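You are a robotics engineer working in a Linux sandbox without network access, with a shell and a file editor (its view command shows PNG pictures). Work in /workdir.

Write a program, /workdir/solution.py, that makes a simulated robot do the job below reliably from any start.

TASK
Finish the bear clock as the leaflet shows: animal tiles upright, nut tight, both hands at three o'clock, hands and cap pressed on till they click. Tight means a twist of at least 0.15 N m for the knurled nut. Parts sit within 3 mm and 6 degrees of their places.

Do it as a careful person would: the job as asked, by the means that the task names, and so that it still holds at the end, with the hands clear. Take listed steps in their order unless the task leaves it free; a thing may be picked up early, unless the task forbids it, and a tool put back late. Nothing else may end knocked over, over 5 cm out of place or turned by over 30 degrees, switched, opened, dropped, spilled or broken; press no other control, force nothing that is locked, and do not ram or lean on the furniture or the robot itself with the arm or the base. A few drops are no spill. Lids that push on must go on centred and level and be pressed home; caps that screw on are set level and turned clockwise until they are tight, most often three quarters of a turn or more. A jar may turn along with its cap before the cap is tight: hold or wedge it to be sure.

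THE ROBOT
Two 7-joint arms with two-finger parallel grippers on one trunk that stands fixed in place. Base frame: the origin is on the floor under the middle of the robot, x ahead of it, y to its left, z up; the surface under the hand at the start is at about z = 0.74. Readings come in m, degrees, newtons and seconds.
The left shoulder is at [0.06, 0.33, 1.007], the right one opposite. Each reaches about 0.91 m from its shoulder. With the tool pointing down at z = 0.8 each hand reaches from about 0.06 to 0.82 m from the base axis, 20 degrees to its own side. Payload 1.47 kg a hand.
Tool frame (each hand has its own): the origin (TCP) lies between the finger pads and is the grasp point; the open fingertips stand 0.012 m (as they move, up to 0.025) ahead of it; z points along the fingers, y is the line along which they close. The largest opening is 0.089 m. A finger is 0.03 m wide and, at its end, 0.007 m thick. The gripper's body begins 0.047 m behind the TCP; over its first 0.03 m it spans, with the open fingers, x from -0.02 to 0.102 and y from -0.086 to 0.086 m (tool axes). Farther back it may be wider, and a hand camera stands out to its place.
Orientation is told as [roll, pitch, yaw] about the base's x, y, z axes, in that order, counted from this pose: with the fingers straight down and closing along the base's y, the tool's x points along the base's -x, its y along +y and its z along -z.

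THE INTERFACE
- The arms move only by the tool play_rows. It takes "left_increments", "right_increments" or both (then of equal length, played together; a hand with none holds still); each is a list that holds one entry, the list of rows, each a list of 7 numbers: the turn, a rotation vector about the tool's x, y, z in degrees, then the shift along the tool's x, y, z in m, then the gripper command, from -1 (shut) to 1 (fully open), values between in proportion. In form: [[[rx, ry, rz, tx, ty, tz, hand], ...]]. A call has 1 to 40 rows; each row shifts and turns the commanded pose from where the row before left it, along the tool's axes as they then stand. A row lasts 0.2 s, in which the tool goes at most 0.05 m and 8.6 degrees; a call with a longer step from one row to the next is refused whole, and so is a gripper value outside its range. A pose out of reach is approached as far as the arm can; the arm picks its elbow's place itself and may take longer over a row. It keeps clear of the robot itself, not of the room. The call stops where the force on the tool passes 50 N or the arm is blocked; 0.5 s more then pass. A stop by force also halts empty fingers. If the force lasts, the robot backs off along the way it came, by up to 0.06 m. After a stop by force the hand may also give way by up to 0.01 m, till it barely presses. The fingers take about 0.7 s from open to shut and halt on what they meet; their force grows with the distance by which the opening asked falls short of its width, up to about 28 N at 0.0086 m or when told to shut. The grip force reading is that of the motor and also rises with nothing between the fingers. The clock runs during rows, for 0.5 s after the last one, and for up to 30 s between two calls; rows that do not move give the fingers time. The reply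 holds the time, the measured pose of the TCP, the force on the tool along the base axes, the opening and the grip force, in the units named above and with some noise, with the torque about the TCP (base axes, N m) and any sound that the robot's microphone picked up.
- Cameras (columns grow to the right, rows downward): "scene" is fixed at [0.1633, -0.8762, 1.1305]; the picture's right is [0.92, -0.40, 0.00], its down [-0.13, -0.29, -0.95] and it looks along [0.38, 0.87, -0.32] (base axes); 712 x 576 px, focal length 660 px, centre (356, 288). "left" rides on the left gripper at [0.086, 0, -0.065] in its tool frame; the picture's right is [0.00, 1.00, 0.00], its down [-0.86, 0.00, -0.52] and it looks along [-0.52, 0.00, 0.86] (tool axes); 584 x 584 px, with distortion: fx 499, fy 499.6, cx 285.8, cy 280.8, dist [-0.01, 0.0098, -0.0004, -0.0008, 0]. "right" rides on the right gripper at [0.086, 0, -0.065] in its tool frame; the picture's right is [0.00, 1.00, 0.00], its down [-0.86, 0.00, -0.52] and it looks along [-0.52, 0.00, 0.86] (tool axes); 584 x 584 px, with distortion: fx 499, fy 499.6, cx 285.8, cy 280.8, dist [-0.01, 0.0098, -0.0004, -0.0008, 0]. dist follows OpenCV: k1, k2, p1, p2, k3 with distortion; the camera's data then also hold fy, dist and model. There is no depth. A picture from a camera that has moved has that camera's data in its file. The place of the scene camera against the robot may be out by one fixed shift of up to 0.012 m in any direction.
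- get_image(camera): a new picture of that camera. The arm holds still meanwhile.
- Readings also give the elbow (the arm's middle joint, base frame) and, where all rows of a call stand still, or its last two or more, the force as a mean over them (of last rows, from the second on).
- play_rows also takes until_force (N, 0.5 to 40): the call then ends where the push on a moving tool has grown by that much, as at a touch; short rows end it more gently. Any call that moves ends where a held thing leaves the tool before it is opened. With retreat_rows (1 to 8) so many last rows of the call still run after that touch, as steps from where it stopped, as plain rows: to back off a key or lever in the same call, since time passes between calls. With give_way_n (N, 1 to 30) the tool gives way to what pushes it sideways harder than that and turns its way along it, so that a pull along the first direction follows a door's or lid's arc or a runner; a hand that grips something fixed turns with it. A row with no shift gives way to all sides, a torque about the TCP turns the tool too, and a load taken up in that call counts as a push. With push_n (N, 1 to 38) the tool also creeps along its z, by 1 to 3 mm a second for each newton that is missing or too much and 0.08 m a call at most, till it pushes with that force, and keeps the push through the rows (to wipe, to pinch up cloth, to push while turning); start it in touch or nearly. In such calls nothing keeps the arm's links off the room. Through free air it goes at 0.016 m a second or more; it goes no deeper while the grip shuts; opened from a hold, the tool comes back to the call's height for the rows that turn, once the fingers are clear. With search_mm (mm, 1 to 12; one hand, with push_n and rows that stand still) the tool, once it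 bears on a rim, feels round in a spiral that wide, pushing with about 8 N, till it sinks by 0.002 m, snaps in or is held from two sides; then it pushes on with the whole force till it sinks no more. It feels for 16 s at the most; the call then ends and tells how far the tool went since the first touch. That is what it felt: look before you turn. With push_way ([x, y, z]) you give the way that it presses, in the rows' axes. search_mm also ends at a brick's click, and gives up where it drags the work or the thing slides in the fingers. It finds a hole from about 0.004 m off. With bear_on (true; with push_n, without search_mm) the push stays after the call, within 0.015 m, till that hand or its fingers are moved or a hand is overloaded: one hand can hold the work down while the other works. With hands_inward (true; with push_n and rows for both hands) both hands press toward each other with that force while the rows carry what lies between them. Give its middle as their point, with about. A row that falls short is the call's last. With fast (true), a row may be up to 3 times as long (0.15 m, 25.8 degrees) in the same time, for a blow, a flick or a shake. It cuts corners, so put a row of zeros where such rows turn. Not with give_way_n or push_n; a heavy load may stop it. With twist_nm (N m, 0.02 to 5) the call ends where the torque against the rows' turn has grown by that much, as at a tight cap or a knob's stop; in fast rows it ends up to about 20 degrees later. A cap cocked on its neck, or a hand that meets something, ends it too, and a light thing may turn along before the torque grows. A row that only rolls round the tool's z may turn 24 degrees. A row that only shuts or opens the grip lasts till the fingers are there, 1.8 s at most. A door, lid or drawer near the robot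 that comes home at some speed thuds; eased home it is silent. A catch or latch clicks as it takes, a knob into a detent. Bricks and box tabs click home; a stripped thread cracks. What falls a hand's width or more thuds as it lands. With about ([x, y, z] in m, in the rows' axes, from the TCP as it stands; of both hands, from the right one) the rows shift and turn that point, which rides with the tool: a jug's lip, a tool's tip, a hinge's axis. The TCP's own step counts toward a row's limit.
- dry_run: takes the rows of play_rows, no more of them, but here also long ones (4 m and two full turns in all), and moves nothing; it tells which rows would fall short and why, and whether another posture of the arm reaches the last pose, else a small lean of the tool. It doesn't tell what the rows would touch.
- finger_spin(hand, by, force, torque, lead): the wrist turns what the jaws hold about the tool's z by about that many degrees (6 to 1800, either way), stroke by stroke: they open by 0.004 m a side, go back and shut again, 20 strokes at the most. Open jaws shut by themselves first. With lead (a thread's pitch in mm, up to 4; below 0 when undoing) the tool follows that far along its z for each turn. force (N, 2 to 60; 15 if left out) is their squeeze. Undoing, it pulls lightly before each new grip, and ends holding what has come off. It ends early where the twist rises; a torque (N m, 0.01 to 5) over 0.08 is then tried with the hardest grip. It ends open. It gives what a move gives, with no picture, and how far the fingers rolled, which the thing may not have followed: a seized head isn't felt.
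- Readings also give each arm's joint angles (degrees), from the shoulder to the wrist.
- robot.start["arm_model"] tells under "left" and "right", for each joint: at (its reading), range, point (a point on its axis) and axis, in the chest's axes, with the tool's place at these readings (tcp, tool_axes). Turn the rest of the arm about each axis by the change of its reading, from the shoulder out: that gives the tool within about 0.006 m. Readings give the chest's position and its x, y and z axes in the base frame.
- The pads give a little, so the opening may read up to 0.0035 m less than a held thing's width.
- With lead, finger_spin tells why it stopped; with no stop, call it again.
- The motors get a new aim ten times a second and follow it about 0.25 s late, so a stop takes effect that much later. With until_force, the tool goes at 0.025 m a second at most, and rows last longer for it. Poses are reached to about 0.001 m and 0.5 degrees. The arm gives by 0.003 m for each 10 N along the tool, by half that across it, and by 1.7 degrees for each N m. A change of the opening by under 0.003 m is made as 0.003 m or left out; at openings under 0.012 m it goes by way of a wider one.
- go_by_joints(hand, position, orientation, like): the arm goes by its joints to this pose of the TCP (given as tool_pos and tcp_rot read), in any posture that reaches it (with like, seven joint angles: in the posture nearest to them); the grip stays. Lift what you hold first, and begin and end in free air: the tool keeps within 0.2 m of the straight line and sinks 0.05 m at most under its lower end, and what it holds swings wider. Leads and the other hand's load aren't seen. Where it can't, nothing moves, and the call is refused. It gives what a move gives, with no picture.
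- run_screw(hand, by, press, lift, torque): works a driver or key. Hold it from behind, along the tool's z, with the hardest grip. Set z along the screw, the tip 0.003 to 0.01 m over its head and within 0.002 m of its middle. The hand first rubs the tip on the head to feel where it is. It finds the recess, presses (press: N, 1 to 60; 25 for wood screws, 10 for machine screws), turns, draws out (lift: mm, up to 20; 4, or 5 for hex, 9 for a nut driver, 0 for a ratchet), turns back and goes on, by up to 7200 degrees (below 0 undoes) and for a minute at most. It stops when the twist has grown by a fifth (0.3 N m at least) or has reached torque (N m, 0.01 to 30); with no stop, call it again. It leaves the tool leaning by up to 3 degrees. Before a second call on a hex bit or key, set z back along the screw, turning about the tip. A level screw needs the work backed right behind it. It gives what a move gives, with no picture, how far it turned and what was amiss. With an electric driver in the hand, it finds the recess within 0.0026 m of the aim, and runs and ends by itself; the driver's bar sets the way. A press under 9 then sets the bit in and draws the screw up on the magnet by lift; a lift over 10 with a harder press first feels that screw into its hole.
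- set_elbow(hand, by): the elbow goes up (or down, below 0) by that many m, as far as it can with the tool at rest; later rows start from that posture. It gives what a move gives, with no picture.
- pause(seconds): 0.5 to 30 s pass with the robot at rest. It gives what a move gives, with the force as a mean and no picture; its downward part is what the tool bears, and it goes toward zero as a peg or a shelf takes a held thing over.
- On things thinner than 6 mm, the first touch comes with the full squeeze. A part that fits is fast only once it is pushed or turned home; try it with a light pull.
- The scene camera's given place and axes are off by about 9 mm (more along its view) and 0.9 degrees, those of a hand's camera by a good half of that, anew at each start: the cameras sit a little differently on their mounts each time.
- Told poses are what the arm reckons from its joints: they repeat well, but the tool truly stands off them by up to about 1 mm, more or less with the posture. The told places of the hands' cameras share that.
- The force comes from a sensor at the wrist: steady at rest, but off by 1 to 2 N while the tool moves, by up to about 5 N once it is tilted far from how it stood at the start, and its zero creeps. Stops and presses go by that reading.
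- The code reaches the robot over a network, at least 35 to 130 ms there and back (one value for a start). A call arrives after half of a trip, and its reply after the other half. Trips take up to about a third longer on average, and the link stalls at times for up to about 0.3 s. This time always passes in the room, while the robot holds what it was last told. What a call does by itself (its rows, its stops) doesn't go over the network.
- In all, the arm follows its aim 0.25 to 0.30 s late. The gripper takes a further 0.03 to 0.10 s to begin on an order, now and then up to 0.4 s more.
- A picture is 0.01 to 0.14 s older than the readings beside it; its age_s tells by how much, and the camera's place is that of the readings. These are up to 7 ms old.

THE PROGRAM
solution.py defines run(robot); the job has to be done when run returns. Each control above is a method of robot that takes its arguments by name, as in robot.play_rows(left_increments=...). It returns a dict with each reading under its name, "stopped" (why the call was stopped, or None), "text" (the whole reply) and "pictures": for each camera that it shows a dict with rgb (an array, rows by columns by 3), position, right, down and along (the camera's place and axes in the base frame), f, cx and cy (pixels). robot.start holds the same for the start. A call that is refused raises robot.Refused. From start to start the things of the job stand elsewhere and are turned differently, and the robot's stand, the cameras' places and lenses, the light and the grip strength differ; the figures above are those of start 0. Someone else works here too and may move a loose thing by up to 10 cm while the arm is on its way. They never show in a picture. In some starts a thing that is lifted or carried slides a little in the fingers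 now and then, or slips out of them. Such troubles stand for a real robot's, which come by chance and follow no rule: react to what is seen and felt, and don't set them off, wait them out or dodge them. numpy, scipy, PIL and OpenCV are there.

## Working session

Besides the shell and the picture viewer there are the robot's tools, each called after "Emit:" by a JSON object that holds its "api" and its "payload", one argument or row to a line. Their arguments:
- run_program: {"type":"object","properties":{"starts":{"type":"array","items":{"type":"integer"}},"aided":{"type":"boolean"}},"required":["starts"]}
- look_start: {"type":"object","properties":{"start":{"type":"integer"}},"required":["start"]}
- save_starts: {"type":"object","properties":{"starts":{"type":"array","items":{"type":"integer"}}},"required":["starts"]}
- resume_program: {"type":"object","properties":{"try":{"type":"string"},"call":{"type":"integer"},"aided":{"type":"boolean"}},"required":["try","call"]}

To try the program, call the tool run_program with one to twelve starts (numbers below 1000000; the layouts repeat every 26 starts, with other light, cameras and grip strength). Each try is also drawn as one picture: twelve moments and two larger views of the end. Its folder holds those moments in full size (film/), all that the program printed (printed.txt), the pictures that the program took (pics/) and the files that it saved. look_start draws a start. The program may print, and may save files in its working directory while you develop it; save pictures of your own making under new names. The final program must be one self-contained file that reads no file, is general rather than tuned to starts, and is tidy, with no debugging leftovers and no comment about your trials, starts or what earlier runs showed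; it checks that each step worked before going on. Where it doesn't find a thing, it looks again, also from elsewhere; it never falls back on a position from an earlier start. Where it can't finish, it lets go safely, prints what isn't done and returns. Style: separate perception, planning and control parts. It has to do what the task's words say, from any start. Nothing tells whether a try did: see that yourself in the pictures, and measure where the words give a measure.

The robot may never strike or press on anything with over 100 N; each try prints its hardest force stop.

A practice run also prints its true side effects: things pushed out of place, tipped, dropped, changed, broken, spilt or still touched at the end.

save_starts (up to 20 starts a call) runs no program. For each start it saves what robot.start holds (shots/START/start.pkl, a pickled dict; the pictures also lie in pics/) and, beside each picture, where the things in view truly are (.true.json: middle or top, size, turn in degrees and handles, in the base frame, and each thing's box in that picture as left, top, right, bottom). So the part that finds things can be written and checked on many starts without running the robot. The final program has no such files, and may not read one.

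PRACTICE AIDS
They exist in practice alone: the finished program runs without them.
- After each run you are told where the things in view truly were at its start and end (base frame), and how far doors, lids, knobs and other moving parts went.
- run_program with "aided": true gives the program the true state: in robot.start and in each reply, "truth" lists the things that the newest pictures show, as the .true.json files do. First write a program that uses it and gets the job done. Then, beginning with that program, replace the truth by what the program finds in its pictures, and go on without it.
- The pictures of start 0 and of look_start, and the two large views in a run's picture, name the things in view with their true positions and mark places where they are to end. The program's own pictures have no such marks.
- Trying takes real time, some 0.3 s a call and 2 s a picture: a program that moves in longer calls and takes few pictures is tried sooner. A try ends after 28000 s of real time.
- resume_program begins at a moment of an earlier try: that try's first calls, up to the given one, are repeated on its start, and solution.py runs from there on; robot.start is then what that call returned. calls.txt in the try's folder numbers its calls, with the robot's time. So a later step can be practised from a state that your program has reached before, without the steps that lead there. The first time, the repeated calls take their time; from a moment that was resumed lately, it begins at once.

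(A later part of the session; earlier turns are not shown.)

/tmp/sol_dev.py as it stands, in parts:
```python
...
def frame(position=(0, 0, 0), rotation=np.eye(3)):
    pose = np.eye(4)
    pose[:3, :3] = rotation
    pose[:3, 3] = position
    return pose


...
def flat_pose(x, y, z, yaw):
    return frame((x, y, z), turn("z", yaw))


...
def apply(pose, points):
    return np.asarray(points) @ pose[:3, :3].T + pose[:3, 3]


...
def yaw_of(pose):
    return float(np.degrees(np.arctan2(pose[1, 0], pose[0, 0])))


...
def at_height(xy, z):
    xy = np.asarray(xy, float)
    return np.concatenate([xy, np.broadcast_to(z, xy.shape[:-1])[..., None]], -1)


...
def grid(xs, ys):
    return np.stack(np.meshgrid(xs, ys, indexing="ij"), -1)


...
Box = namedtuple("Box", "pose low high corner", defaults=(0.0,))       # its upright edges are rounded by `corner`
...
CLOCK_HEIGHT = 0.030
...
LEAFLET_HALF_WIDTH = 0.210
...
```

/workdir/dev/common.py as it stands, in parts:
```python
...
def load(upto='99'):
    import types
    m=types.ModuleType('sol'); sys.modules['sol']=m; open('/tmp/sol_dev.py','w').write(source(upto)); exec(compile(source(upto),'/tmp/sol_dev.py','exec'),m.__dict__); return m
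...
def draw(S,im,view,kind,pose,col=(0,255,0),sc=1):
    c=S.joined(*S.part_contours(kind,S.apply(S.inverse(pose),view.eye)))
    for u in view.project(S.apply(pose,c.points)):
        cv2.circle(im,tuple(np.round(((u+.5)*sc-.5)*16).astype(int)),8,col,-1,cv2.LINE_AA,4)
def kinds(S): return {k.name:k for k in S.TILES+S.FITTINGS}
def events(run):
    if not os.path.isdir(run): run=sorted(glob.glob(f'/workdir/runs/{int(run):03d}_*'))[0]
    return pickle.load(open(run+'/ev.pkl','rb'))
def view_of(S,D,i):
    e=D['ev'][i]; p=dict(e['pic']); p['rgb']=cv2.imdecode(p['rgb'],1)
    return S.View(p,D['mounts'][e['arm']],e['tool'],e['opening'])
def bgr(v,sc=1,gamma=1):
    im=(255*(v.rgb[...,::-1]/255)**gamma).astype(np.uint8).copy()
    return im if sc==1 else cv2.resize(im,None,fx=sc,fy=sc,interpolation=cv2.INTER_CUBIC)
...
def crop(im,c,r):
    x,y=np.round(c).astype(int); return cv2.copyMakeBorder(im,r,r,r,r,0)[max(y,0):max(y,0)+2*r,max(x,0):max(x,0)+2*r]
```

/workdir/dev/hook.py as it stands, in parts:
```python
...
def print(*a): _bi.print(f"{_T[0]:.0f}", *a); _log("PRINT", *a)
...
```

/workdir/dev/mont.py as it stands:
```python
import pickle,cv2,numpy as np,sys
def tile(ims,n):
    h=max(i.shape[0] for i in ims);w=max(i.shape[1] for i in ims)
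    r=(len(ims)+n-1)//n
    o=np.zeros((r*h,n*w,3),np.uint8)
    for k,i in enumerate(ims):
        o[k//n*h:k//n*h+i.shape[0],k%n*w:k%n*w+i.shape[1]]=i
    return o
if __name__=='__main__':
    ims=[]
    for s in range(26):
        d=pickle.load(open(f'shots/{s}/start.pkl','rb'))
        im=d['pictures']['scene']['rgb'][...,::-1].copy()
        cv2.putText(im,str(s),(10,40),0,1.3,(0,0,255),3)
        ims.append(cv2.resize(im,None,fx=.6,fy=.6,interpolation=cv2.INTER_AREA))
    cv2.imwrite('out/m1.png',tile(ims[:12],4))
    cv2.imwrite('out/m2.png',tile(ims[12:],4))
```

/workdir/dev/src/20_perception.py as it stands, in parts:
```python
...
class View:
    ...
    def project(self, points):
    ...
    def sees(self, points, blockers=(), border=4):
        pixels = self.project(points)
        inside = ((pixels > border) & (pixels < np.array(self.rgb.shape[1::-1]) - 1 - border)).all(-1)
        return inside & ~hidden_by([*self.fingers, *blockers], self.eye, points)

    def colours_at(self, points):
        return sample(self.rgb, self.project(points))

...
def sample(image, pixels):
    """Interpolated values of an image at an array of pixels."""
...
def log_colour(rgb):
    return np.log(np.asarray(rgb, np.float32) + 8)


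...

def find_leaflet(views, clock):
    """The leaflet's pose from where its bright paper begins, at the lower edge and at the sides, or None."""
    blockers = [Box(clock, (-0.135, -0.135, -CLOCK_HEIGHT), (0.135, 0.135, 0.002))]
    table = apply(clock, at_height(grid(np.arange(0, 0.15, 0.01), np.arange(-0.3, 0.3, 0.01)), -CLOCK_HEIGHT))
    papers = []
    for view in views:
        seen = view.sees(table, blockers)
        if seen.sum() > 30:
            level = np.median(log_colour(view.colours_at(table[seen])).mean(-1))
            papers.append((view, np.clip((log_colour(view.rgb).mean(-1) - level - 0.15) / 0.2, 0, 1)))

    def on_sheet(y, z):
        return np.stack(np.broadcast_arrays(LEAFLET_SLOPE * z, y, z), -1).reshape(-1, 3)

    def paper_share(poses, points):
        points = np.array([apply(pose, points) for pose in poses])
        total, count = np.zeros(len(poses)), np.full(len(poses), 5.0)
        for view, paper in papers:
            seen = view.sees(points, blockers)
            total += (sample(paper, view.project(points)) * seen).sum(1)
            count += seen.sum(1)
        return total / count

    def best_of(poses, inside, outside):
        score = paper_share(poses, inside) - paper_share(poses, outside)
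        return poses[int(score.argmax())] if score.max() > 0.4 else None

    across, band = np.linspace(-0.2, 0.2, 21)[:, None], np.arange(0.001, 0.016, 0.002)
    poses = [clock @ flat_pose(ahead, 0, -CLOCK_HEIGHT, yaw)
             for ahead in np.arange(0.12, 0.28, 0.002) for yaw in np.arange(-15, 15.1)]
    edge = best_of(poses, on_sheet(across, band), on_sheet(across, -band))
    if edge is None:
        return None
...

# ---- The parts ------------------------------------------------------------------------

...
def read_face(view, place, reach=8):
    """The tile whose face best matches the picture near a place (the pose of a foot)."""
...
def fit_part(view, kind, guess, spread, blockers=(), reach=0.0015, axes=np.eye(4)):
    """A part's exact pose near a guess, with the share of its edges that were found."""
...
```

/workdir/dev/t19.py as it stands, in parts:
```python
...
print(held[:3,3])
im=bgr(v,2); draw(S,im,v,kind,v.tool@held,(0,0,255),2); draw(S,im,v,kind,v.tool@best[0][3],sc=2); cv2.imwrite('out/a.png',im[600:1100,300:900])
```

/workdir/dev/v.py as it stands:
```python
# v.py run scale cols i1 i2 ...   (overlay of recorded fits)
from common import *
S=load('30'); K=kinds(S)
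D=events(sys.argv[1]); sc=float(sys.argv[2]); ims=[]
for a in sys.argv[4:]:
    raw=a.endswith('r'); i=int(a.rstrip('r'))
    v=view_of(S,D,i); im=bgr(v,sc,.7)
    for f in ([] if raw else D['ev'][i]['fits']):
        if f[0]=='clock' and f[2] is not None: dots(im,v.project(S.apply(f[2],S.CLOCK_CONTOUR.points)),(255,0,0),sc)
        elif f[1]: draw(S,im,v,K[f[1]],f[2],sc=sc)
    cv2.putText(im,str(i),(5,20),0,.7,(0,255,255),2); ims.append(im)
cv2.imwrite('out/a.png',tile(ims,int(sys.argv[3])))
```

```bash
cd /workdir; sed -n '/#288/,/#297/p' runs/015_start5/log.txt | cut -c1-170; cat > dev/t21.py <<'EOF'
from common import *
S=load('30'); K=kinds(S)
D=events('runs/015_start3'); P=np.array([.804,-.242,.747]); ims=[]
for i,e in enumerate(D['ev']):
    v=view_of(S,D,i)
    if v.sees(P[None])[0] and len(ims)<8:
        im=crop(bgr(v,2),v.project(P)*2,110); cv2.putText(im,str(i),(5,20),0,.7,(0,255,255),2); ims.append(im)
        f=S.read_face(v,S.frame((.804,-.242,.74))); print(i,f.kind.name,round(f.quality,2),round(S.fit_part(v,f.kind,f.pose,S.RESTING).quality,2))
D=events('runs/015_start5'); top=tile(ims,4); ims=[]
for i in (71,72,78,79):
    v=view_of(S,D,i); im=bgr(v,3)
    for f in D['ev'][i]['fits']:
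        if f[1]: draw(S,im,v,K[f[1]],f[2],sc=3)
    ims.append(crop(im,v.project(np.array([.683,.059,.81]))*3,220))
cv2.imwrite('out/a.png',np.vstack([top,tile(ims,2)]))
EOF
python dev/t21.py
```

```text
 610.8 #288 l play_r 5 {'push_n': 26} [681.9  57.9 837.7] F [-12.2, 4.6, 25.9] Mz 0.03 w 0.0088 J [28 50 -7 65  6 65 21] {'heard': 'snap'} 
 612.1 #289 l play_r 3  [681.7  58.7 864.2] F [1.1, -0.9, 0.2] Mz 0.0 w 0.008 J [28 49 -7 62  6 70 21]  
 613.1 #290 l play_r 1  [681.6  58.7 863.9] F [0.9, -0.9, 0.4] Mz 0.0 w 0.0272 J [28 49 -7 62  6 70 21]  
 613.1 #291 picture 72 left pose-aim [-0.1  0.   0.3 -0.   0.  -0. ]
 613.1    clock [-0.14 -0.   -0.19 -0.06 -0.01 -0.01]
 613.1    SEATED long hand [-0.04 -0.08  0.15  0.07 -0.16 -1.9 ] 0.9
 613.1 PLAN cap False ('left', array([786.13, 446.15]), 'tilt', 10, 'cost', np.float64(2.5)) 0.4s
 615.1 #292 l play_r 1  [681.6  58.7 863.9] F [1.0, -0.8, 0.6] Mz 0.0 w 0.024 J [28 49 -7 62  6 70 21]  
 617.5 #293 l go_by_   [787.9 445.7 814.8] F [0.6, -0.5, 0.6] Mz 0.0 w 0.024 J [-7 60 -1 52 -6 60 40]  
 617.5 #294 picture 73 left pose-aim [-0.92  1.57  0.16 -0.    0.2   0.  ]
 617.5    parts 0.8s ['cap 785.9 446.0 4 q0.85']
 620.2 #295 l play_r 2  [786.6 447.6 787. ] F [0.6, -0.4, 0.3] Mz -0.01 w 0.024 J [-7 62 -1 53 -6 56 40]  
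 621.7 #296 l play_r 4 {'until_force': 5} [786.9 447.2 769.9] F [0.4, -0.8, 0.8] Mz 0.0 w 0.024 J [-7 64 -1 53 -6 55 41]  
 622.7 #297 l play_r 1  [786.9 447.2 769.9] F [0.3, -0.8, 0.9] Mz 0.0 w 0.0136 J [-7 64 -1 53 -6 55 41]  
1 pink flower tile 0.84 0.87
5 pink flower tile 0.93 0.85
45 pink flower tile 0.93 0.88
48 pink flower tile 0.93 0.97
```

View /workdir/out/a.png

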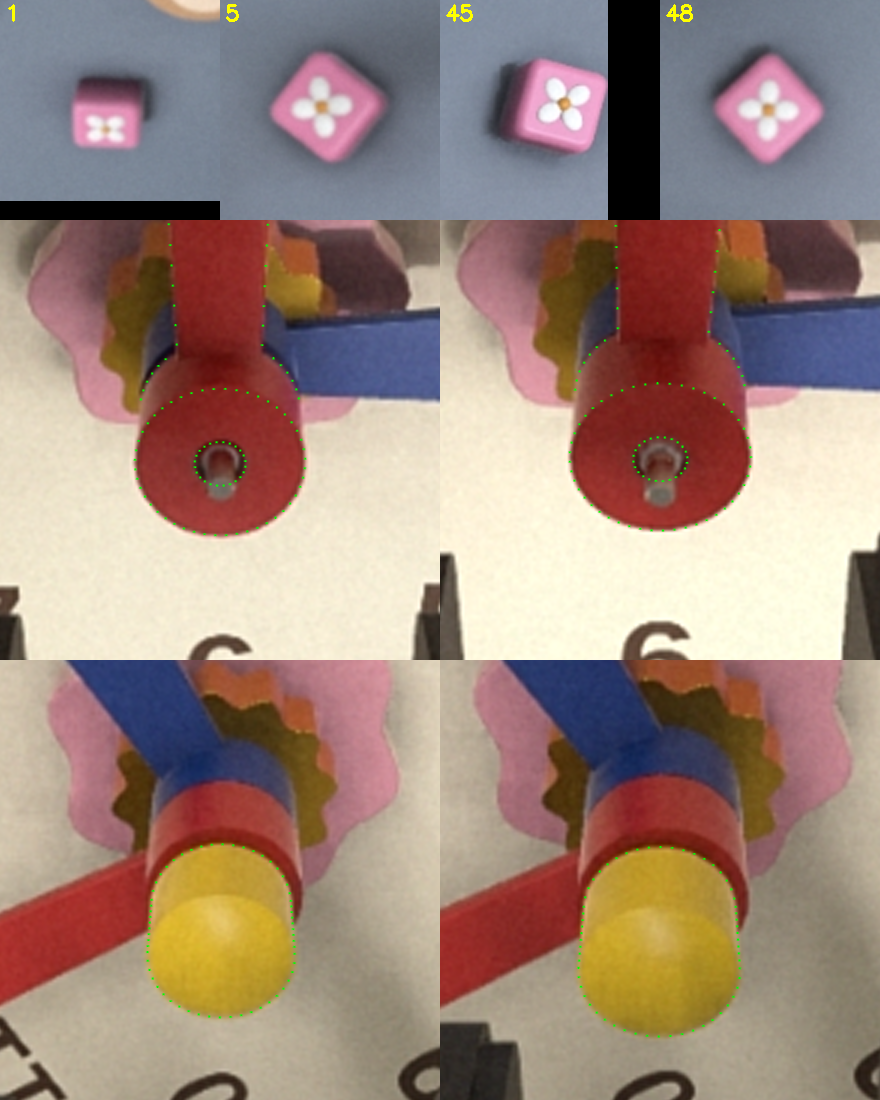

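```bash
cd /workdir; cat dev/t12.py | head -40; python dev/v.py runs/015_start3 0.6 4 0r 1r 2r 3r 5r 7r 9r 12r
```

```text
# build approximate scenes for all layouts
from common import *
S=load('30')
B=[(.634,.009),(.583,.107),(.645,.067),(.611,-.047),(.683,.107),(.679,.071),(.685,.101),(.673,-.029),(.707,.079),(.627,-.039),(.651,.083),(.583,.057),(.629,.073),(.679,-.103),(.607,-.063),(.607,.023),(.585,.039),(.619,-.051),(.643,-.063),(.673,-.089),(.621,-.067),(.625,.009),(.689,.011),(.683,-.047),(.585,-.099),(.685,.007)]
NM={'cow hour tile':'COW','hen hour tile':'HEN','piglet hour tile':'PIGLET','panda hour tile':'PANDA','flower tile':'F','rosette':'ROSETTE','knurled nut':'NUT','short clock hand':'SHORT_HAND','long clock hand':'LONG_HAND','centre cap':'CAP'}
out={};ims=[]
for s in range(26):
    d=pickle.load(open(f'shots/{s}/start.pkl','rb')); c=S.flat_pose(*B[s],.77,0)
    V=[S.View(d['pictures'][h],np.eye(4),tool_of(S,d,h),.089) for h in('left','right')]
    sc=S.View(d['pictures']['scene'],np.eye(4),S.frame((0,0,5)),.089)
    t=time.time(); L=S.find_leaflet(V,c); t=time.time()-t
    if L is None: L=S.find_leaflet(V+[sc],c)
    T={}
    for f in glob.glob(f'shots/{s}/pics/*.true.json'):
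        j=json.load(open(f)); j=j if isinstance(j,list) else j['things']
        for th in j: T[(th['name'],tuple(th['centre']))]=th
    parts=[];cols={1:['PINK','YELLOW','BLUE','GREEN'],-1:['PINK','YELLOW','BLUE','GREEN']}
    fl=sorted([th for th in T.values() if th['name']=='flower tile'],key=lambda th:th['centre'][1])
    for i,th in enumerate(fl): parts.append((['PINK','YELLOW','BLUE','GREEN'][i%4],S.flat_pose(*th['centre'][:2],.74,th['yaw'])))
    for th in T.values():
        n=NM.get(th['name'])
        if n in(None,'F'): continue
        k=getattr(S,n); yaw=th['yaw']+(0 if n=='SHORT_HAND' else 90)
        parts.append((n,S.flat_pose(*th['centre'][:2],.74,yaw)@S.frame((-(k.blade/2-.004) if k.blade else 0,0,0))))
    if not any(n=='CAP' for n,_ in parts):
        F=S.find_parts(V[0],(.3,1.),(B[s][1]+.1,B[s][1]+.6),lambda p:(np.linalg.norm(p[...,:2]-B[s],axis=-1)>.15))
        parts+=[('CAP',f.pose) for f in F if f.kind is S.CAP][:1]
    out[s]=dict(clock=c,leaflet=L,parts=parts,model=d['arm_model'],chest=(d['chest position'],d['chest axes']))
    print(s,len(parts),None if L is None else ((L[:2,3]-c[:2,3])*1e3,S.yaw_of(L)),f'{t:.1f}',d['chest position'])
    for v in V:
        im=v.rgb[...,::-1].astype(np.uint8).copy()
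        if L is not None:
            q=np.array([(.56*.12,-.21,.12),(0,-.21,0),(0,.21,0),(.56*.12,.21,.12)]); q=np.concatenate([np.linspace(a,b,20) for a,b in zip(q,q[1:])])
            cv2.polylines(im,[v.project(S.apply(L,q)).astype(np.int32)],False,(0,255,0),2)
        ims.append(cv2.resize(im[380:],None,fx=.5,fy=.5,interpolation=cv2.INTER_AREA))
pickle.dump(out,open('out/scenes.pkl','wb')); cv2.imwrite('out/a.png',tile(ims,6))
```

View /workdir/out/a.png

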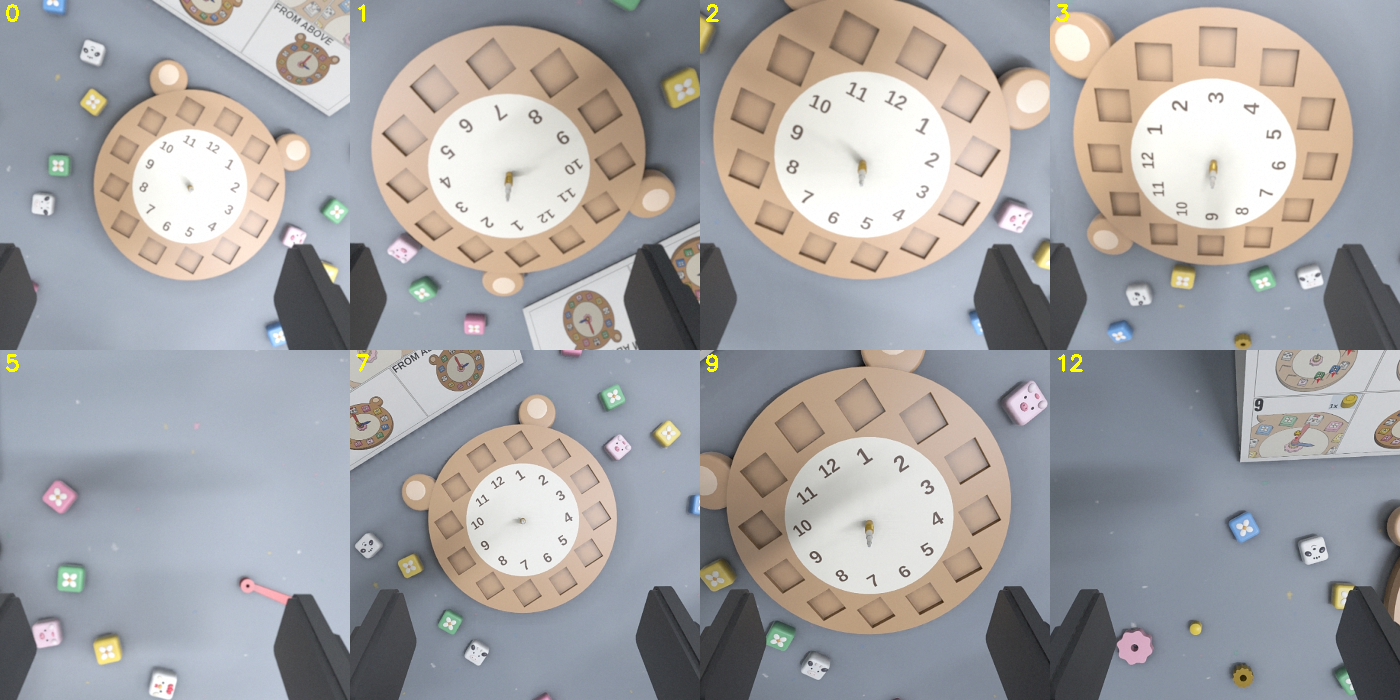

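```bash
cd /workdir; python - <<'EOF'
p='dev/src/20_perception.py'; s=open(p).read()
a=s.index('def find_leaflet'); b=s.index('# ---- The parts')
s=s[:a]+'''def find_leaflet(views, clock):
    """The leaflet's pose from the line on the table where its bright, warm paper begins, or None."""
    cell, band = 0.002, 3
    ahead, aside = np.arange(0.06, 0.34, cell), np.arange(-0.38, 0.38, cell)
    table = apply(clock, at_height(grid(ahead, aside), -CLOCK_HEIGHT))
    blockers = [Box(clock, (-0.135, -0.135, -CLOCK_HEIGHT), (0.135, 0.135, 0.002))]
    total, count = np.zeros((2, *table.shape[:2]), np.float32)
    for view in views:
        paper = cv2.blur(log_colour(view.colours_at(table)) @ np.float32([1.5, 0.5, -1]), (3, 3))
        seen = view.sees(table, blockers)
        seen &= np.roll(seen, band, 0) & np.roll(seen, -band, 0)
        total += np.clip((np.roll(paper, -band, 0) - np.roll(paper, band, 0) - 0.08) / 0.2, 0, 1) * seen
        count += seen
    edge = np.where(count > 0, total / np.maximum(count, 1) - 0.4, 0).astype(np.float32)
    lines = np.array(list(product(np.arange(0.12, 0.28, cell), np.arange(-15, 15.1, 0.5))))
    rows = (lines[:, :1] - np.tan(np.radians(lines[:, 1:])) * aside - ahead[0]) / cell
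    along = sample(edge, np.stack(np.broadcast_arrays(np.arange(len(aside)), rows), -1))
    scores = cv2.blur(along, (int(2 * LEAFLET_HALF_WIDTH / cell), 1), borderType=cv2.BORDER_CONSTANT)
    line, middle = np.unravel_index(scores.argmax(), scores.shape)
    if scores.max() < 0.15:
        return None
    return clock @ flat_pose(ahead[0] + cell * rows[line, middle], aside[middle], -CLOCK_HEIGHT, lines[line, 1])


'''+s[b:]
open(p,'w').write(s)
EOF
cat > dev/t22.py <<'EOF'
from common import *
S=load('30'); ims=[]
for run in sorted(glob.glob('runs/015*')+glob.glob('runs/012*')):
    D=events(run); V=[view_of(S,D,i) for i in range(14)]; c=D['ev'][14]['clock']; old=D['ev'][14]['leaflet']
    t=time.time(); L=S.find_leaflet(V,c); t=time.time()-t
    print(run,None if L is None else (L[:2,3]*1e3,round(S.yaw_of(L),1)),None if old is None else (old[:2,3]*1e3,round(S.yaw_of(old))),round(t,1))
    for i in (5,12):
        v=V[i]; im=bgr(v)
        q=np.array([(.56*.12,-.21,.12),(0,-.21,0),(0,.21,0),(.56*.12,.21,.12)]); q=np.concatenate([np.linspace(a,b,20) for a,b in zip(q,q[1:])])
        cv2.polylines(im,[v.project(S.apply(L,q)).astype(np.int32)],False,(0,255,0),1)
        ims.append(cv2.resize(im[:330],None,fx=.45,fy=.45,interpolation=cv2.INTER_AREA))
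cv2.imwrite('out/a.png',tile(ims[8:],6))
EOF
python dev/t22.py
```

```text
runs/012_start0 (array([800.49,  74.97]), -0.9) (array([798.52,  76.95]), -1) 0.8
runs/012_start1 (array([788.77,   4.78]), 0.3) (array([786.95,   4.79]), -1) 0.7
runs/012_start2 (array([822.32,  19.47]), 4.4) (array([818.48,  21.62]), 5) 0.7
runs/012_start3 (array([835.88,  38.21]), -1.9) None 0.7
runs/015_start0 (array([800.71,  74.29]), -1.2) (array([798.75,  76.29]), -1) 0.7
runs/015_start10 (array([818.51, -26.91]), 3.3) (array([817.08, -28.86]), 2) 0.7
runs/015_start11 (array([777.72,  53.53]), 0.6) (array([773.65,  59.56]), 1) 0.7
runs/015_start12 (array([823.94,  53.89]), 5.5) (array([819.38,  59.89]), 5) 0.7
runs/015_start2 (array([822.37,  19.55]), 4.4) (array([818.52,  21.7 ]), 5) 0.7
runs/015_start3 (array([835.77,  38.3 ]), -1.9) None 0.7
runs/015_start4 (array([885.18, 107.71]), -0.2) (array([881.18, 109.68]), -1) 0.7
runs/015_start5 (array([864.3 ,  34.87]), -2.0) (array([862.37,  36.88]), -2) 0.7
runs/015_start6 (array([865.65, 118.23]), 5.7) (array([861.35, 120.15]), 6) 0.7
runs/015_start7 (array([887.95, -17.79]), -1.1) (array([884.25, -13.83]), -2) 0.7
runs/015_start8 (array([863.13,  71.41]), -4.8) (array([859.46,  75.34]), -5) 0.7
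runs/015_start9 (array([808.94, -43.41]), 1.9) (array([804.96, -45.44]), 1) 0.7
```

View /workdir/out/a.png

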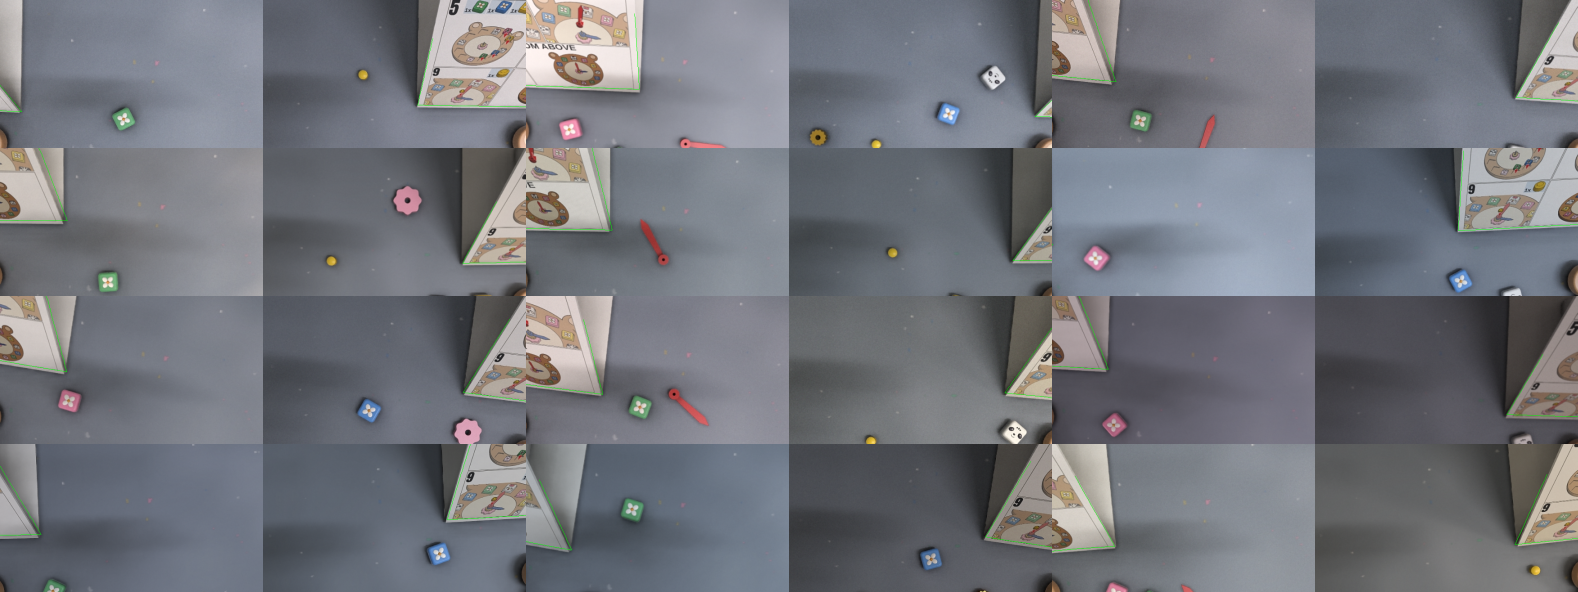

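```bash
cd /workdir; ls; ls dev dev/src runs | head -100; wc -l dev/src/*
```

```text
dev
out
pics
runs
shots
solution.py
start0
dev:
build.py
cam.py
common.py
e1.py
e2.py
e3.py
e4.py
e5.py
e6.py
hook.py
kin0.py
lib0.py
m.py
model0.py
mont.py
show.py
src
stats.py
t1.py
t10.py
t11.py
t12.py
t13.py
t14.py
t15.py
t16.py
t17.py
t18.py
t19.py
t2.py
t20.py
t21.py
t22.py
t2b.py
t3.py
t4.py
t5.py
t6.py
t7.py
t8.py
t9.py
v.py
x1.py
x2.py

dev/src:
00_head.py
10_models.py
20_perception.py
30_planning.py
40_control.py
50_task.py

runs:
003_start8
004_start0
005_start0
006_start0
007_start0
008_start0
009_start0
010_start0
011_start0
012_start0
012_start1
012_start2
012_start3
013_start1
014_start1
015_start0
015_start10
015_start11
015_start12
015_start2
015_start3
015_start4
015_start5
015_start6
015_start7
015_start8
015_start9
  154 dev/src/00_head.py
  255 dev/src/10_models.py
  396 dev/src/20_perception.py
  336 dev/src/30_planning.py
  127 dev/src/40_control.py
  322 dev/src/50_task.py
 1590 total
```

```bash
cd /workdir; cat dev/src/00_head.py dev/src/10_models.py
```

```text
"""Assemble the bear clock as its leaflet shows.

Order of work: rosette, knurled nut, animal tiles, flower tiles, short hand, long hand, cap.
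The file has five sections: geometry, models, perception, planning, and control.
Poses are 4x4 matrices in the base frame, lengths are in metres and angles in degrees.
"""
from collections import namedtuple
from dataclasses import dataclass, field
from functools import lru_cache
from itertools import product

import cv2
import numpy as np
from scipy.ndimage import gaussian_filter1d
from scipy.optimize import least_squares
from scipy.spatial.transform import Rotation

MM = 0.001


class Trouble(Exception):
    """A step did not work; the message says what was seen or felt."""


# ======================================================================================
# Geometry
# ======================================================================================

def frame(position=(0, 0, 0), rotation=np.eye(3)):
    pose = np.eye(4)
    pose[:3, :3] = rotation
    pose[:3, 3] = position
    return pose


def turn(axis, degrees):
    return Rotation.from_euler(axis, degrees, degrees=True).as_matrix()


def flat_pose(x, y, z, yaw):
    return frame((x, y, z), turn("z", yaw))


def nudge(delta):
    """Pose from a shift and a rotation vector (radians)."""
    return frame(delta[:3], Rotation.from_rotvec(delta[3:]).as_matrix())


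def inverse(pose):
    return frame(-pose[:3, :3].T @ pose[:3, 3], pose[:3, :3].T)


def apply(pose, points):
    return np.asarray(points) @ pose[:3, :3].T + pose[:3, 3]


def shifted(pose, x=0.0, y=0.0, z=0.0):
    return frame(pose[:3, 3] + (x, y, z), pose[:3, :3])


def yaw_of(pose):
    return float(np.degrees(np.arctan2(pose[1, 0], pose[0, 0])))


def lean_of(pose):
    return float(np.degrees(np.arccos(np.clip(pose[2, 2], -1, 1))))


def wrap(degrees, period=360.0):
    return (degrees + period / 2) % period - period / 2


def gap_between(a, b):
    """Distance of two poses seen from above."""
    return float(np.linalg.norm(a[:2, 3] - b[:2, 3]))


def angle_between(a, b):
    return float(np.degrees(Rotation.from_matrix(a[:3, :3].T @ b[:3, :3]).magnitude()))


def between(a, b, share):
    way = Rotation.from_matrix(a[:3, :3].T @ b[:3, :3]).as_rotvec()
    return frame(a[:3, 3] + share * (b[:3, 3] - a[:3, 3]), a[:3, :3] @ Rotation.from_rotvec(share * way).as_matrix())


def paced(start, goal, stride=0.04, degrees=8.0):
    """One pose per row on the way to a goal, in even steps no longer than the stride and the angle."""
    count = 1 + int(max(np.linalg.norm(goal[:3, 3] - start[:3, 3]) / stride, angle_between(start, goal) / degrees))
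    return [between(start, goal, (row + 1) / count) for row in range(count)]


def unit(vectors):
    return vectors / np.maximum(np.linalg.norm(vectors, axis=-1, keepdims=True), 1e-12)


def at_height(xy, z):
    xy = np.asarray(xy, float)
    return np.concatenate([xy, np.broadcast_to(z, xy.shape[:-1])[..., None]], -1)


def circle(radius, count):
    angles = np.linspace(0, 2 * np.pi, count, endpoint=False)
    return np.stack([np.cos(angles), np.sin(angles)], 1) * np.reshape(radius, (-1, 1))


def grid(xs, ys):
    return np.stack(np.meshgrid(xs, ys, indexing="ij"), -1)


def resample(polygon, count):
    """Evenly spaced points on a closed polygon, and the direction of travel at each."""
    steps = np.roll(polygon, -1, 0) - polygon
    lengths = np.linalg.norm(steps, axis=1)
    ends = np.cumsum(lengths)
    along = (np.arange(count) + 0.5) * ends[-1] / count
    side = np.searchsorted(ends, along)
    share = 1 - (ends[side] - along) / lengths[side]
    return polygon[side] + steps[side] * share[:, None], unit(steps[side])


Box = namedtuple("Box", "pose low high corner", defaults=(0.0,))       # its upright edges are rounded by `corner`


def cylinder(pose, radius, bottom, top):
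    return Box(pose, (-radius, -radius, bottom), (radius, radius, top), radius)


def distance_to(boxes, points):
    """Distance from each point to the nearest of the boxes; negative inside."""
    nearest = np.full(points.shape[:-1], np.inf)
    for box in boxes:
        low, high = np.array(box.low), np.array(box.high)
        beyond = np.abs(apply(inverse(box.pose), points) - (low + high) / 2) - (high - low) / 2
        x, y, z = beyond[..., 0] + box.corner, beyond[..., 1] + box.corner, beyond[..., 2]
        flat = np.hypot(np.maximum(x, 0), np.maximum(y, 0)) + np.minimum(np.maximum(x, y), 0) - box.corner
        nearest = np.minimum(nearest, np.hypot(np.maximum(flat, 0), np.maximum(z, 0)) + np.minimum(np.maximum(flat, z), 0))
    return nearest


def hidden_by(boxes, eye, points):
    """Which points have one of the boxes between them and the eye."""
    hidden = np.zeros(points.shape[:-1], bool)
    for box in boxes:
        local = inverse(box.pose)
        start = apply(local, eye)
        way = apply(local, points) - start
        way[np.abs(way) < 1e-9] = 1e-9
        first, second = (np.array(box.low) - start) / way, (np.array(box.high) - start) / way
        enter, leave = np.minimum(first, second).max(-1), np.maximum(first, second).min(-1)
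        hidden |= (enter < leave) & (enter < 1) & (leave > 0)
    return hidden


# ======================================================================================
# Models: the kit, its surroundings and the gripper
# ======================================================================================

TABLE_Z = 0.740

# The clock's frame lies in the middle of its top face, with x toward 12 o'clock.
CLOCK_HEIGHT = 0.030
CLOCK_RADIUS = 0.134
DIAL_RADIUS = 0.0799
DIAL_HEIGHT = 0.0004
POCKET_RING = 0.105
POCKET_HALF = 0.0153
POCKET_DEPTH = 0.005
SPINDLE_HEIGHT = 0.048
EARS = np.array([[0.108, 0.098], [0.108, -0.098]])
EAR_RADIUS = 0.025
NUMERALS = MM * np.array([                       # centres of the ink of 1 to 12
    (54.81, -31.91), (31.64, -55.28), (-0.10, -64.40), (-32.12, -55.96), (-55.23, -31.67), (-64.16, 0.36),
    (-53.70, 31.97), (-32.06, 55.65), (0.25, 63.96), (31.88, 54.90), (55.00, 32.07), (63.71, -0.35)])

# The leaflet's frame lies under the middle of its lower edge, with x away from the robot.
LEAFLET_HALF_WIDTH = 0.210
LEAFLET_HEIGHT = 0.265
LEAFLET_SLOPE = 0.56                             # how far it leans back per unit of height

# The free part of the table around the clock, up to the walls and the neighbouring kit.
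ROOM_AHEAD, ROOM_BEHIND, ROOM_LEFT, ROOM_RIGHT = 0.39, 0.39, 0.62, 0.57


def pocket_centre(hour):
    angle = np.radians(30 * hour)
    return POCKET_RING * np.array([np.cos(angle), -np.sin(angle)])


@dataclass(frozen=True)
class Kind:
    """A kind of part. Its frame lies in the middle of its foot; x is the picture's up or the hand's tip."""
    name: str
    shape: str
    colour: tuple
    width: float                                 # between the pads
    height: float
    symmetry: float                              # degrees after which it looks the same; 0 if round
    marks: tuple = ()                            # ellipses on a tile: x, y, half axes (mm), turn, colour
    hole: float = 0.0                            # radius
    blade: float = 0.0                           # from a hand's hub to its tip

    @property
    def radius(self):
        return self.width * {"tile": 0.65, "rosette": 0.55}.get(self.shape, 0.52)


def both_sides(x, y, along, across, angle, colour):
    return (x, y, along, across, angle, colour), (x, -y, along, across, -angle, colour)


WHITE, BLACK, RED, ORANGE, CREAM = (225, 222, 220), (48, 44, 52), (215, 45, 65), (215, 140, 45), (205, 195, 175)
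MARK_HEIGHT = 0.0146
FLOWER = (*both_sides(4.2, 4.2, 4.3, 3.35, 45, WHITE), *both_sides(-4.2, 4.2, 4.3, 3.35, -45, WHITE),
          (0, 0, 2.4, 2.4, 0, ORANGE))
HEN_FACE = (*both_sides(8.4, 4.0, 3.7, 2.6, 25, RED), (9.2, 0, 4.1, 2.5, 0, RED),
            *both_sides(-1.0, 5.5, 1.65, 1.45, 0, BLACK), *both_sides(-8.0, 1.2, 2.2, 1.25, 0, RED),
            *both_sides(-6.0, 10.0, 3.9, 2.6, -25, CREAM), (-3.5, 0, 2.4, 2.9, 0, ORANGE))
COW_FACE = (*both_sides(7.0, 10.0, 4.3, 3.2, 43, BLACK), *both_sides(9.5, 3.4, 2.3, 1.35, 15, CREAM),
            *both_sides(0.5, 4.6, 1.3, 1.1, 0, BLACK), (-6.5, 0, 4.0, 7.3, 0, (220, 195, 195)),
            *both_sides(-6.0, 2.65, 0.7, 0.65, 0, (110, 80, 80)))
PIGLET_FACE = (*both_sides(9.0, 9.0, 3.8, 3.3, 0, (228, 215, 222)), (9.0, 0, 1.65, 2.9, 0, (220, 125, 150)),
               *both_sides(1.0, 6.0, 1.3, 1.15, 0, BLACK), (-4.0, 0, 3.15, 4.3, 0, (205, 115, 140)),
               *both_sides(-4.5, 1.7, 1.0, 0.7, 0, (140, 65, 80)))
PANDA_FACE = (*both_sides(1.0, 8.5, 4.2, 3.15, -55, BLACK), (-2.5, 0, 1.3, 1.85, 0, BLACK),
              (8.5, 0, 1.5, 1.1, 0, BLACK), *both_sides(8.0, 3.0, 1.1, 1.1, 0, BLACK),
              *both_sides(1.0, 7.6, 0.8, 0.8, 0, WHITE))


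def tile_kind(name, colour, marks):
    return Kind(name, "tile", colour, 0.029, 0.014, 90 if marks is FLOWER else 360, marks)


HEN = tile_kind("hen tile", WHITE, HEN_FACE)
COW = tile_kind("cow tile", WHITE, COW_FACE)
PIGLET = tile_kind("piglet tile", (222, 182, 202), PIGLET_FACE)
PANDA = tile_kind("panda tile", WHITE, PANDA_FACE)
PINK = tile_kind("pink flower tile", (222, 125, 162), FLOWER)
YELLOW = tile_kind("yellow flower tile", (212, 180, 65), FLOWER)
BLUE = tile_kind("blue flower tile", (80, 135, 205), FLOWER)
GREEN = tile_kind("green flower tile", (88, 165, 108), FLOWER)
ROSETTE = Kind("rosette", "rosette", (225, 152, 178), 0.040, 0.009, 45, hole=0.0047)
NUT = Kind("knurled nut", "nut", (135, 100, 30), 0.024, 0.012, 30, hole=0.0043)
SHORT_HAND = Kind("short hand", "hand", (45, 65, 135), 0.016, 0.010, 360, hole=0.0032, blade=0.050)
LONG_HAND = Kind("long hand", "hand", (170, 45, 48), 0.016, 0.010, 360, hole=0.0024, blade=0.074)
CAP = Kind("cap", "cap", (200, 165, 45), 0.014, 0.013, 0)
TILES = (HEN, COW, PIGLET, PANDA, PINK, YELLOW, BLUE, GREEN)
FITTINGS = (ROSETTE, LONG_HAND, SHORT_HAND, NUT, CAP)

Step = namedtuple("Step", "kind seat")           # the seat is the part's pose in the clock's frame


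def in_pocket(kind, hour):
    return Step(kind, flat_pose(*pocket_centre(hour), -POCKET_DEPTH, 0))


def on_spindle(kind, height, yaw=0):
    return Step(kind, flat_pose(0, 0, height, yaw))


LEAFLET_STEPS = (
    on_spindle(ROSETTE, 0.0), on_spindle(NUT, 0.009),
    in_pocket(PANDA, 9), in_pocket(COW, 3), in_pocket(HEN, 12), in_pocket(PIGLET, 6),
    in_pocket(PINK, 1), in_pocket(YELLOW, 2), in_pocket(BLUE, 4), in_pocket(GREEN, 5),
    in_pocket(PINK, 7), in_pocket(YELLOW, 8), in_pocket(BLUE, 10), in_pocket(GREEN, 11),
    on_spindle(SHORT_HAND, 0.022, -90), on_spindle(LONG_HAND, 0.0325), on_spindle(CAP, 0.043))

# Contours are points with tangents that run anticlockwise round the thing, as the eye sees it.
Contour = namedtuple("Contour", "points tangents")


def joined(*contours):
    return Contour(np.concatenate([c.points for c in contours]), np.concatenate([c.tangents for c in contours]))


def selected(contour, keep):
    return Contour(contour.points[keep], contour.tangents[keep])


def flat_contour(polygon, z, count):
    points, tangents = resample(polygon, count)
    return Contour(at_height(points, z), at_height(tangents, 0))


def prism_contours(polygon, bottom, top, count, eye):
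    """The outline of an upright prism, and the near rim of its top."""
    rim = flat_contour(polygon, top, count)
    facing = np.cross(rim.tangents, eye - rim.points)[:, 2] < 0
    return Contour(at_height(rim.points[:, :2], np.where(facing, bottom, top)), rim.tangents), selected(rim, facing)


def convex_outline(cloud, count, eye):
    rays = unit(cloud - eye)
    along = unit(rays.mean(0))
    across = unit(np.cross(along, (0.31, 0.83, 0.46)))
    picture = np.stack([rays @ across, rays @ np.cross(across, along)], 1) / (rays @ along)[:, None]
    return Contour(*resample(cloud[cv2.convexHull(picture.astype(np.float32), returnPoints=False)[:, 0]], count))


def tile_cloud(half=0.0145, corner=0.0048, edge=0.0038, bottom=0.001, top=0.015):
    """Points on a tile's skin: rounded at its upright corners and round its top."""
    around = circle(1, 32) @ turn("z", 360 / 64)[:2, :2]
    rings = [at_height(np.sign(around) * (half - corner) + around * corner, bottom)]
    for angle in np.radians(np.linspace(0, 90, 6)):
        ring = np.sign(around) * (half - corner) + around * (corner - edge * (1 - np.cos(angle)))
        rings.append(at_height(ring, top - edge * (1 - np.sin(angle))))
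    return np.concatenate(rings)


TILE_CLOUD = tile_cloud()
CAP_CLOUD = MM * np.concatenate([at_height(circle(r, 36), z) for r, z in
                                 ((7, 0), *((r, 13.3 - 3.8 * (r / 7) ** 2) for r in (7, 6, 5, 4, 3, 2, 1)))])


def body_of(kind):
    """Outline from above, bottom and top of the rosette, the nut's knurl or a hand's hub."""
    angles = np.linspace(0, 2 * np.pi, 192, endpoint=False)
    if kind is ROSETTE:
        return circle(0.0189 + 0.0029 * np.cos(4 * angles) ** 2, 192), 0.0005, kind.height
    if kind is NUT:
        return circle(0.0113 + 0.0016 * np.cos(6 * angles) ** 2, 192), 0.0032, kind.height
    return circle(kind.width / 2, 192), 0.0, kind.height


def blade_of(kind):
    """Outline from above, bottom and top of a hand's blade."""
    shoulder = kind.blade - 0.014
    outline = np.array([(0.0075, -0.00405), (shoulder, -0.006), (kind.blade, 0), (shoulder, 0.006), (0.0075, 0.00405)])
    return outline, 0.0 if kind is SHORT_HAND else 0.0015, 0.0021


def mark_outline(mark):
    x, y, along, across, angle, _ = mark
    return MM * ((circle(1, 24) * (along, across)) @ turn("z", angle)[:2, :2].T + (x, y))


def covered_by_mark(points, mark):
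    x, y, along, across, angle, _ = mark
    local = (points[:, :2] / MM - (x, y)) @ turn("z", angle)[:2, :2]
    return np.hypot(local[:, 0] / (along + 0.5), local[:, 1] / (across + 0.5)) < 1


@lru_cache(None)
def face_contour(marks):
    """The free edges of the larger marks on a tile."""
    marks = [mark for mark in marks if min(mark[2:4]) > 1.0]
    contours = []
    for mark in marks:
        contour = flat_contour(mark_outline(mark), MARK_HEIGHT, int(4 + 2 * (mark[2] + mark[3])))
        for other in marks:
            if other is not mark:
                contour = selected(contour, ~covered_by_mark(contour.points, other))
        contours.append(contour)
    return joined(*contours)


def behind_hub(kind, eye, points):
    hidden = np.zeros(len(points), bool)
    for z in np.linspace(0.002, kind.height, 5):
        crossing = points + (eye - points) * ((z - points[:, 2]) / (eye[2] - points[:, 2]))[:, None]
        hidden |= np.linalg.norm(crossing[:, :2], axis=1) < kind.width / 2 + MM
    return hidden


def part_contours(kind, eye):
    """A part's outline and the edges inside it, for an eye given in the part's frame."""
    if kind.shape == "tile":
        return convex_outline(TILE_CLOUD, 72, eye), face_contour(kind.marks)
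    if kind.shape == "cap":
        outline = convex_outline(CAP_CLOUD, 60, eye)
        return outline, selected(outline, slice(0))
    outline, rim = prism_contours(*body_of(kind), 48 if kind.blade else 96, eye)
    hole = flat_contour(circle(kind.hole, 32), kind.height, 24)
    if kind.blade:
        blade, _ = prism_contours(*blade_of(kind), 70, eye)
        root = (outline.points[:, 0] > 0) & (np.abs(outline.points[:, 1]) < 0.005) & (outline.points[:, 2] < MM)
        outline = joined(selected(outline, ~root), selected(blade, ~behind_hub(kind, eye, blade.points)))
    return outline, joined(rim, hole)


def part_boxes(kind, pose, margin=0.0015):
    half = (kind.width / 2 if kind.shape == "tile" else kind.radius) + margin
    boxes = [Box(pose, (-half, -half, 0), (half, half, kind.height + margin), 0.004 if kind.shape == "tile" else half)]
    if kind.blade:
        boxes.append(Box(pose, (0, -0.006 - margin, 0), (kind.blade + margin, 0.006 + margin, 0.002 + margin)))
    return boxes


FULL_OPENING = 0.089
PAD_HALF_WIDTH = 0.015
CAMERA_PLACE = np.array([0.086, 0, -0.065])
CAMERA_VIEW = np.array([-0.517, 0, 0.856])


def fingertip_reach(opening):
    """How far the fingertips stand ahead of the TCP."""
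    return float(np.interp(opening, (0, 0.018, 0.029, 0.036, 0.0446, 0.067, 0.089),
                           (0.0245, 0.025, 0.0248, 0.0244, 0.0236, 0.0193, 0.0122)))


def finger_boxes(tool, opening, margin=0.0012):
    tip, inner = fingertip_reach(opening), opening / 2 - margin
    boxes = []
    for half, thick, front, back in ((0.015, 0.007, 0, 0.042), (0.010, 0.014, 0.008, 0.045), (0.014, 0.045, 0.040, 0.08)):
        for near, far in ((inner, inner + thick + 2 * margin), (-inner - thick - 2 * margin, -inner)):
            boxes.append(Box(tool, (-half - margin, near, tip - back), (half + margin, far, tip - front + margin)))
    return boxes
```

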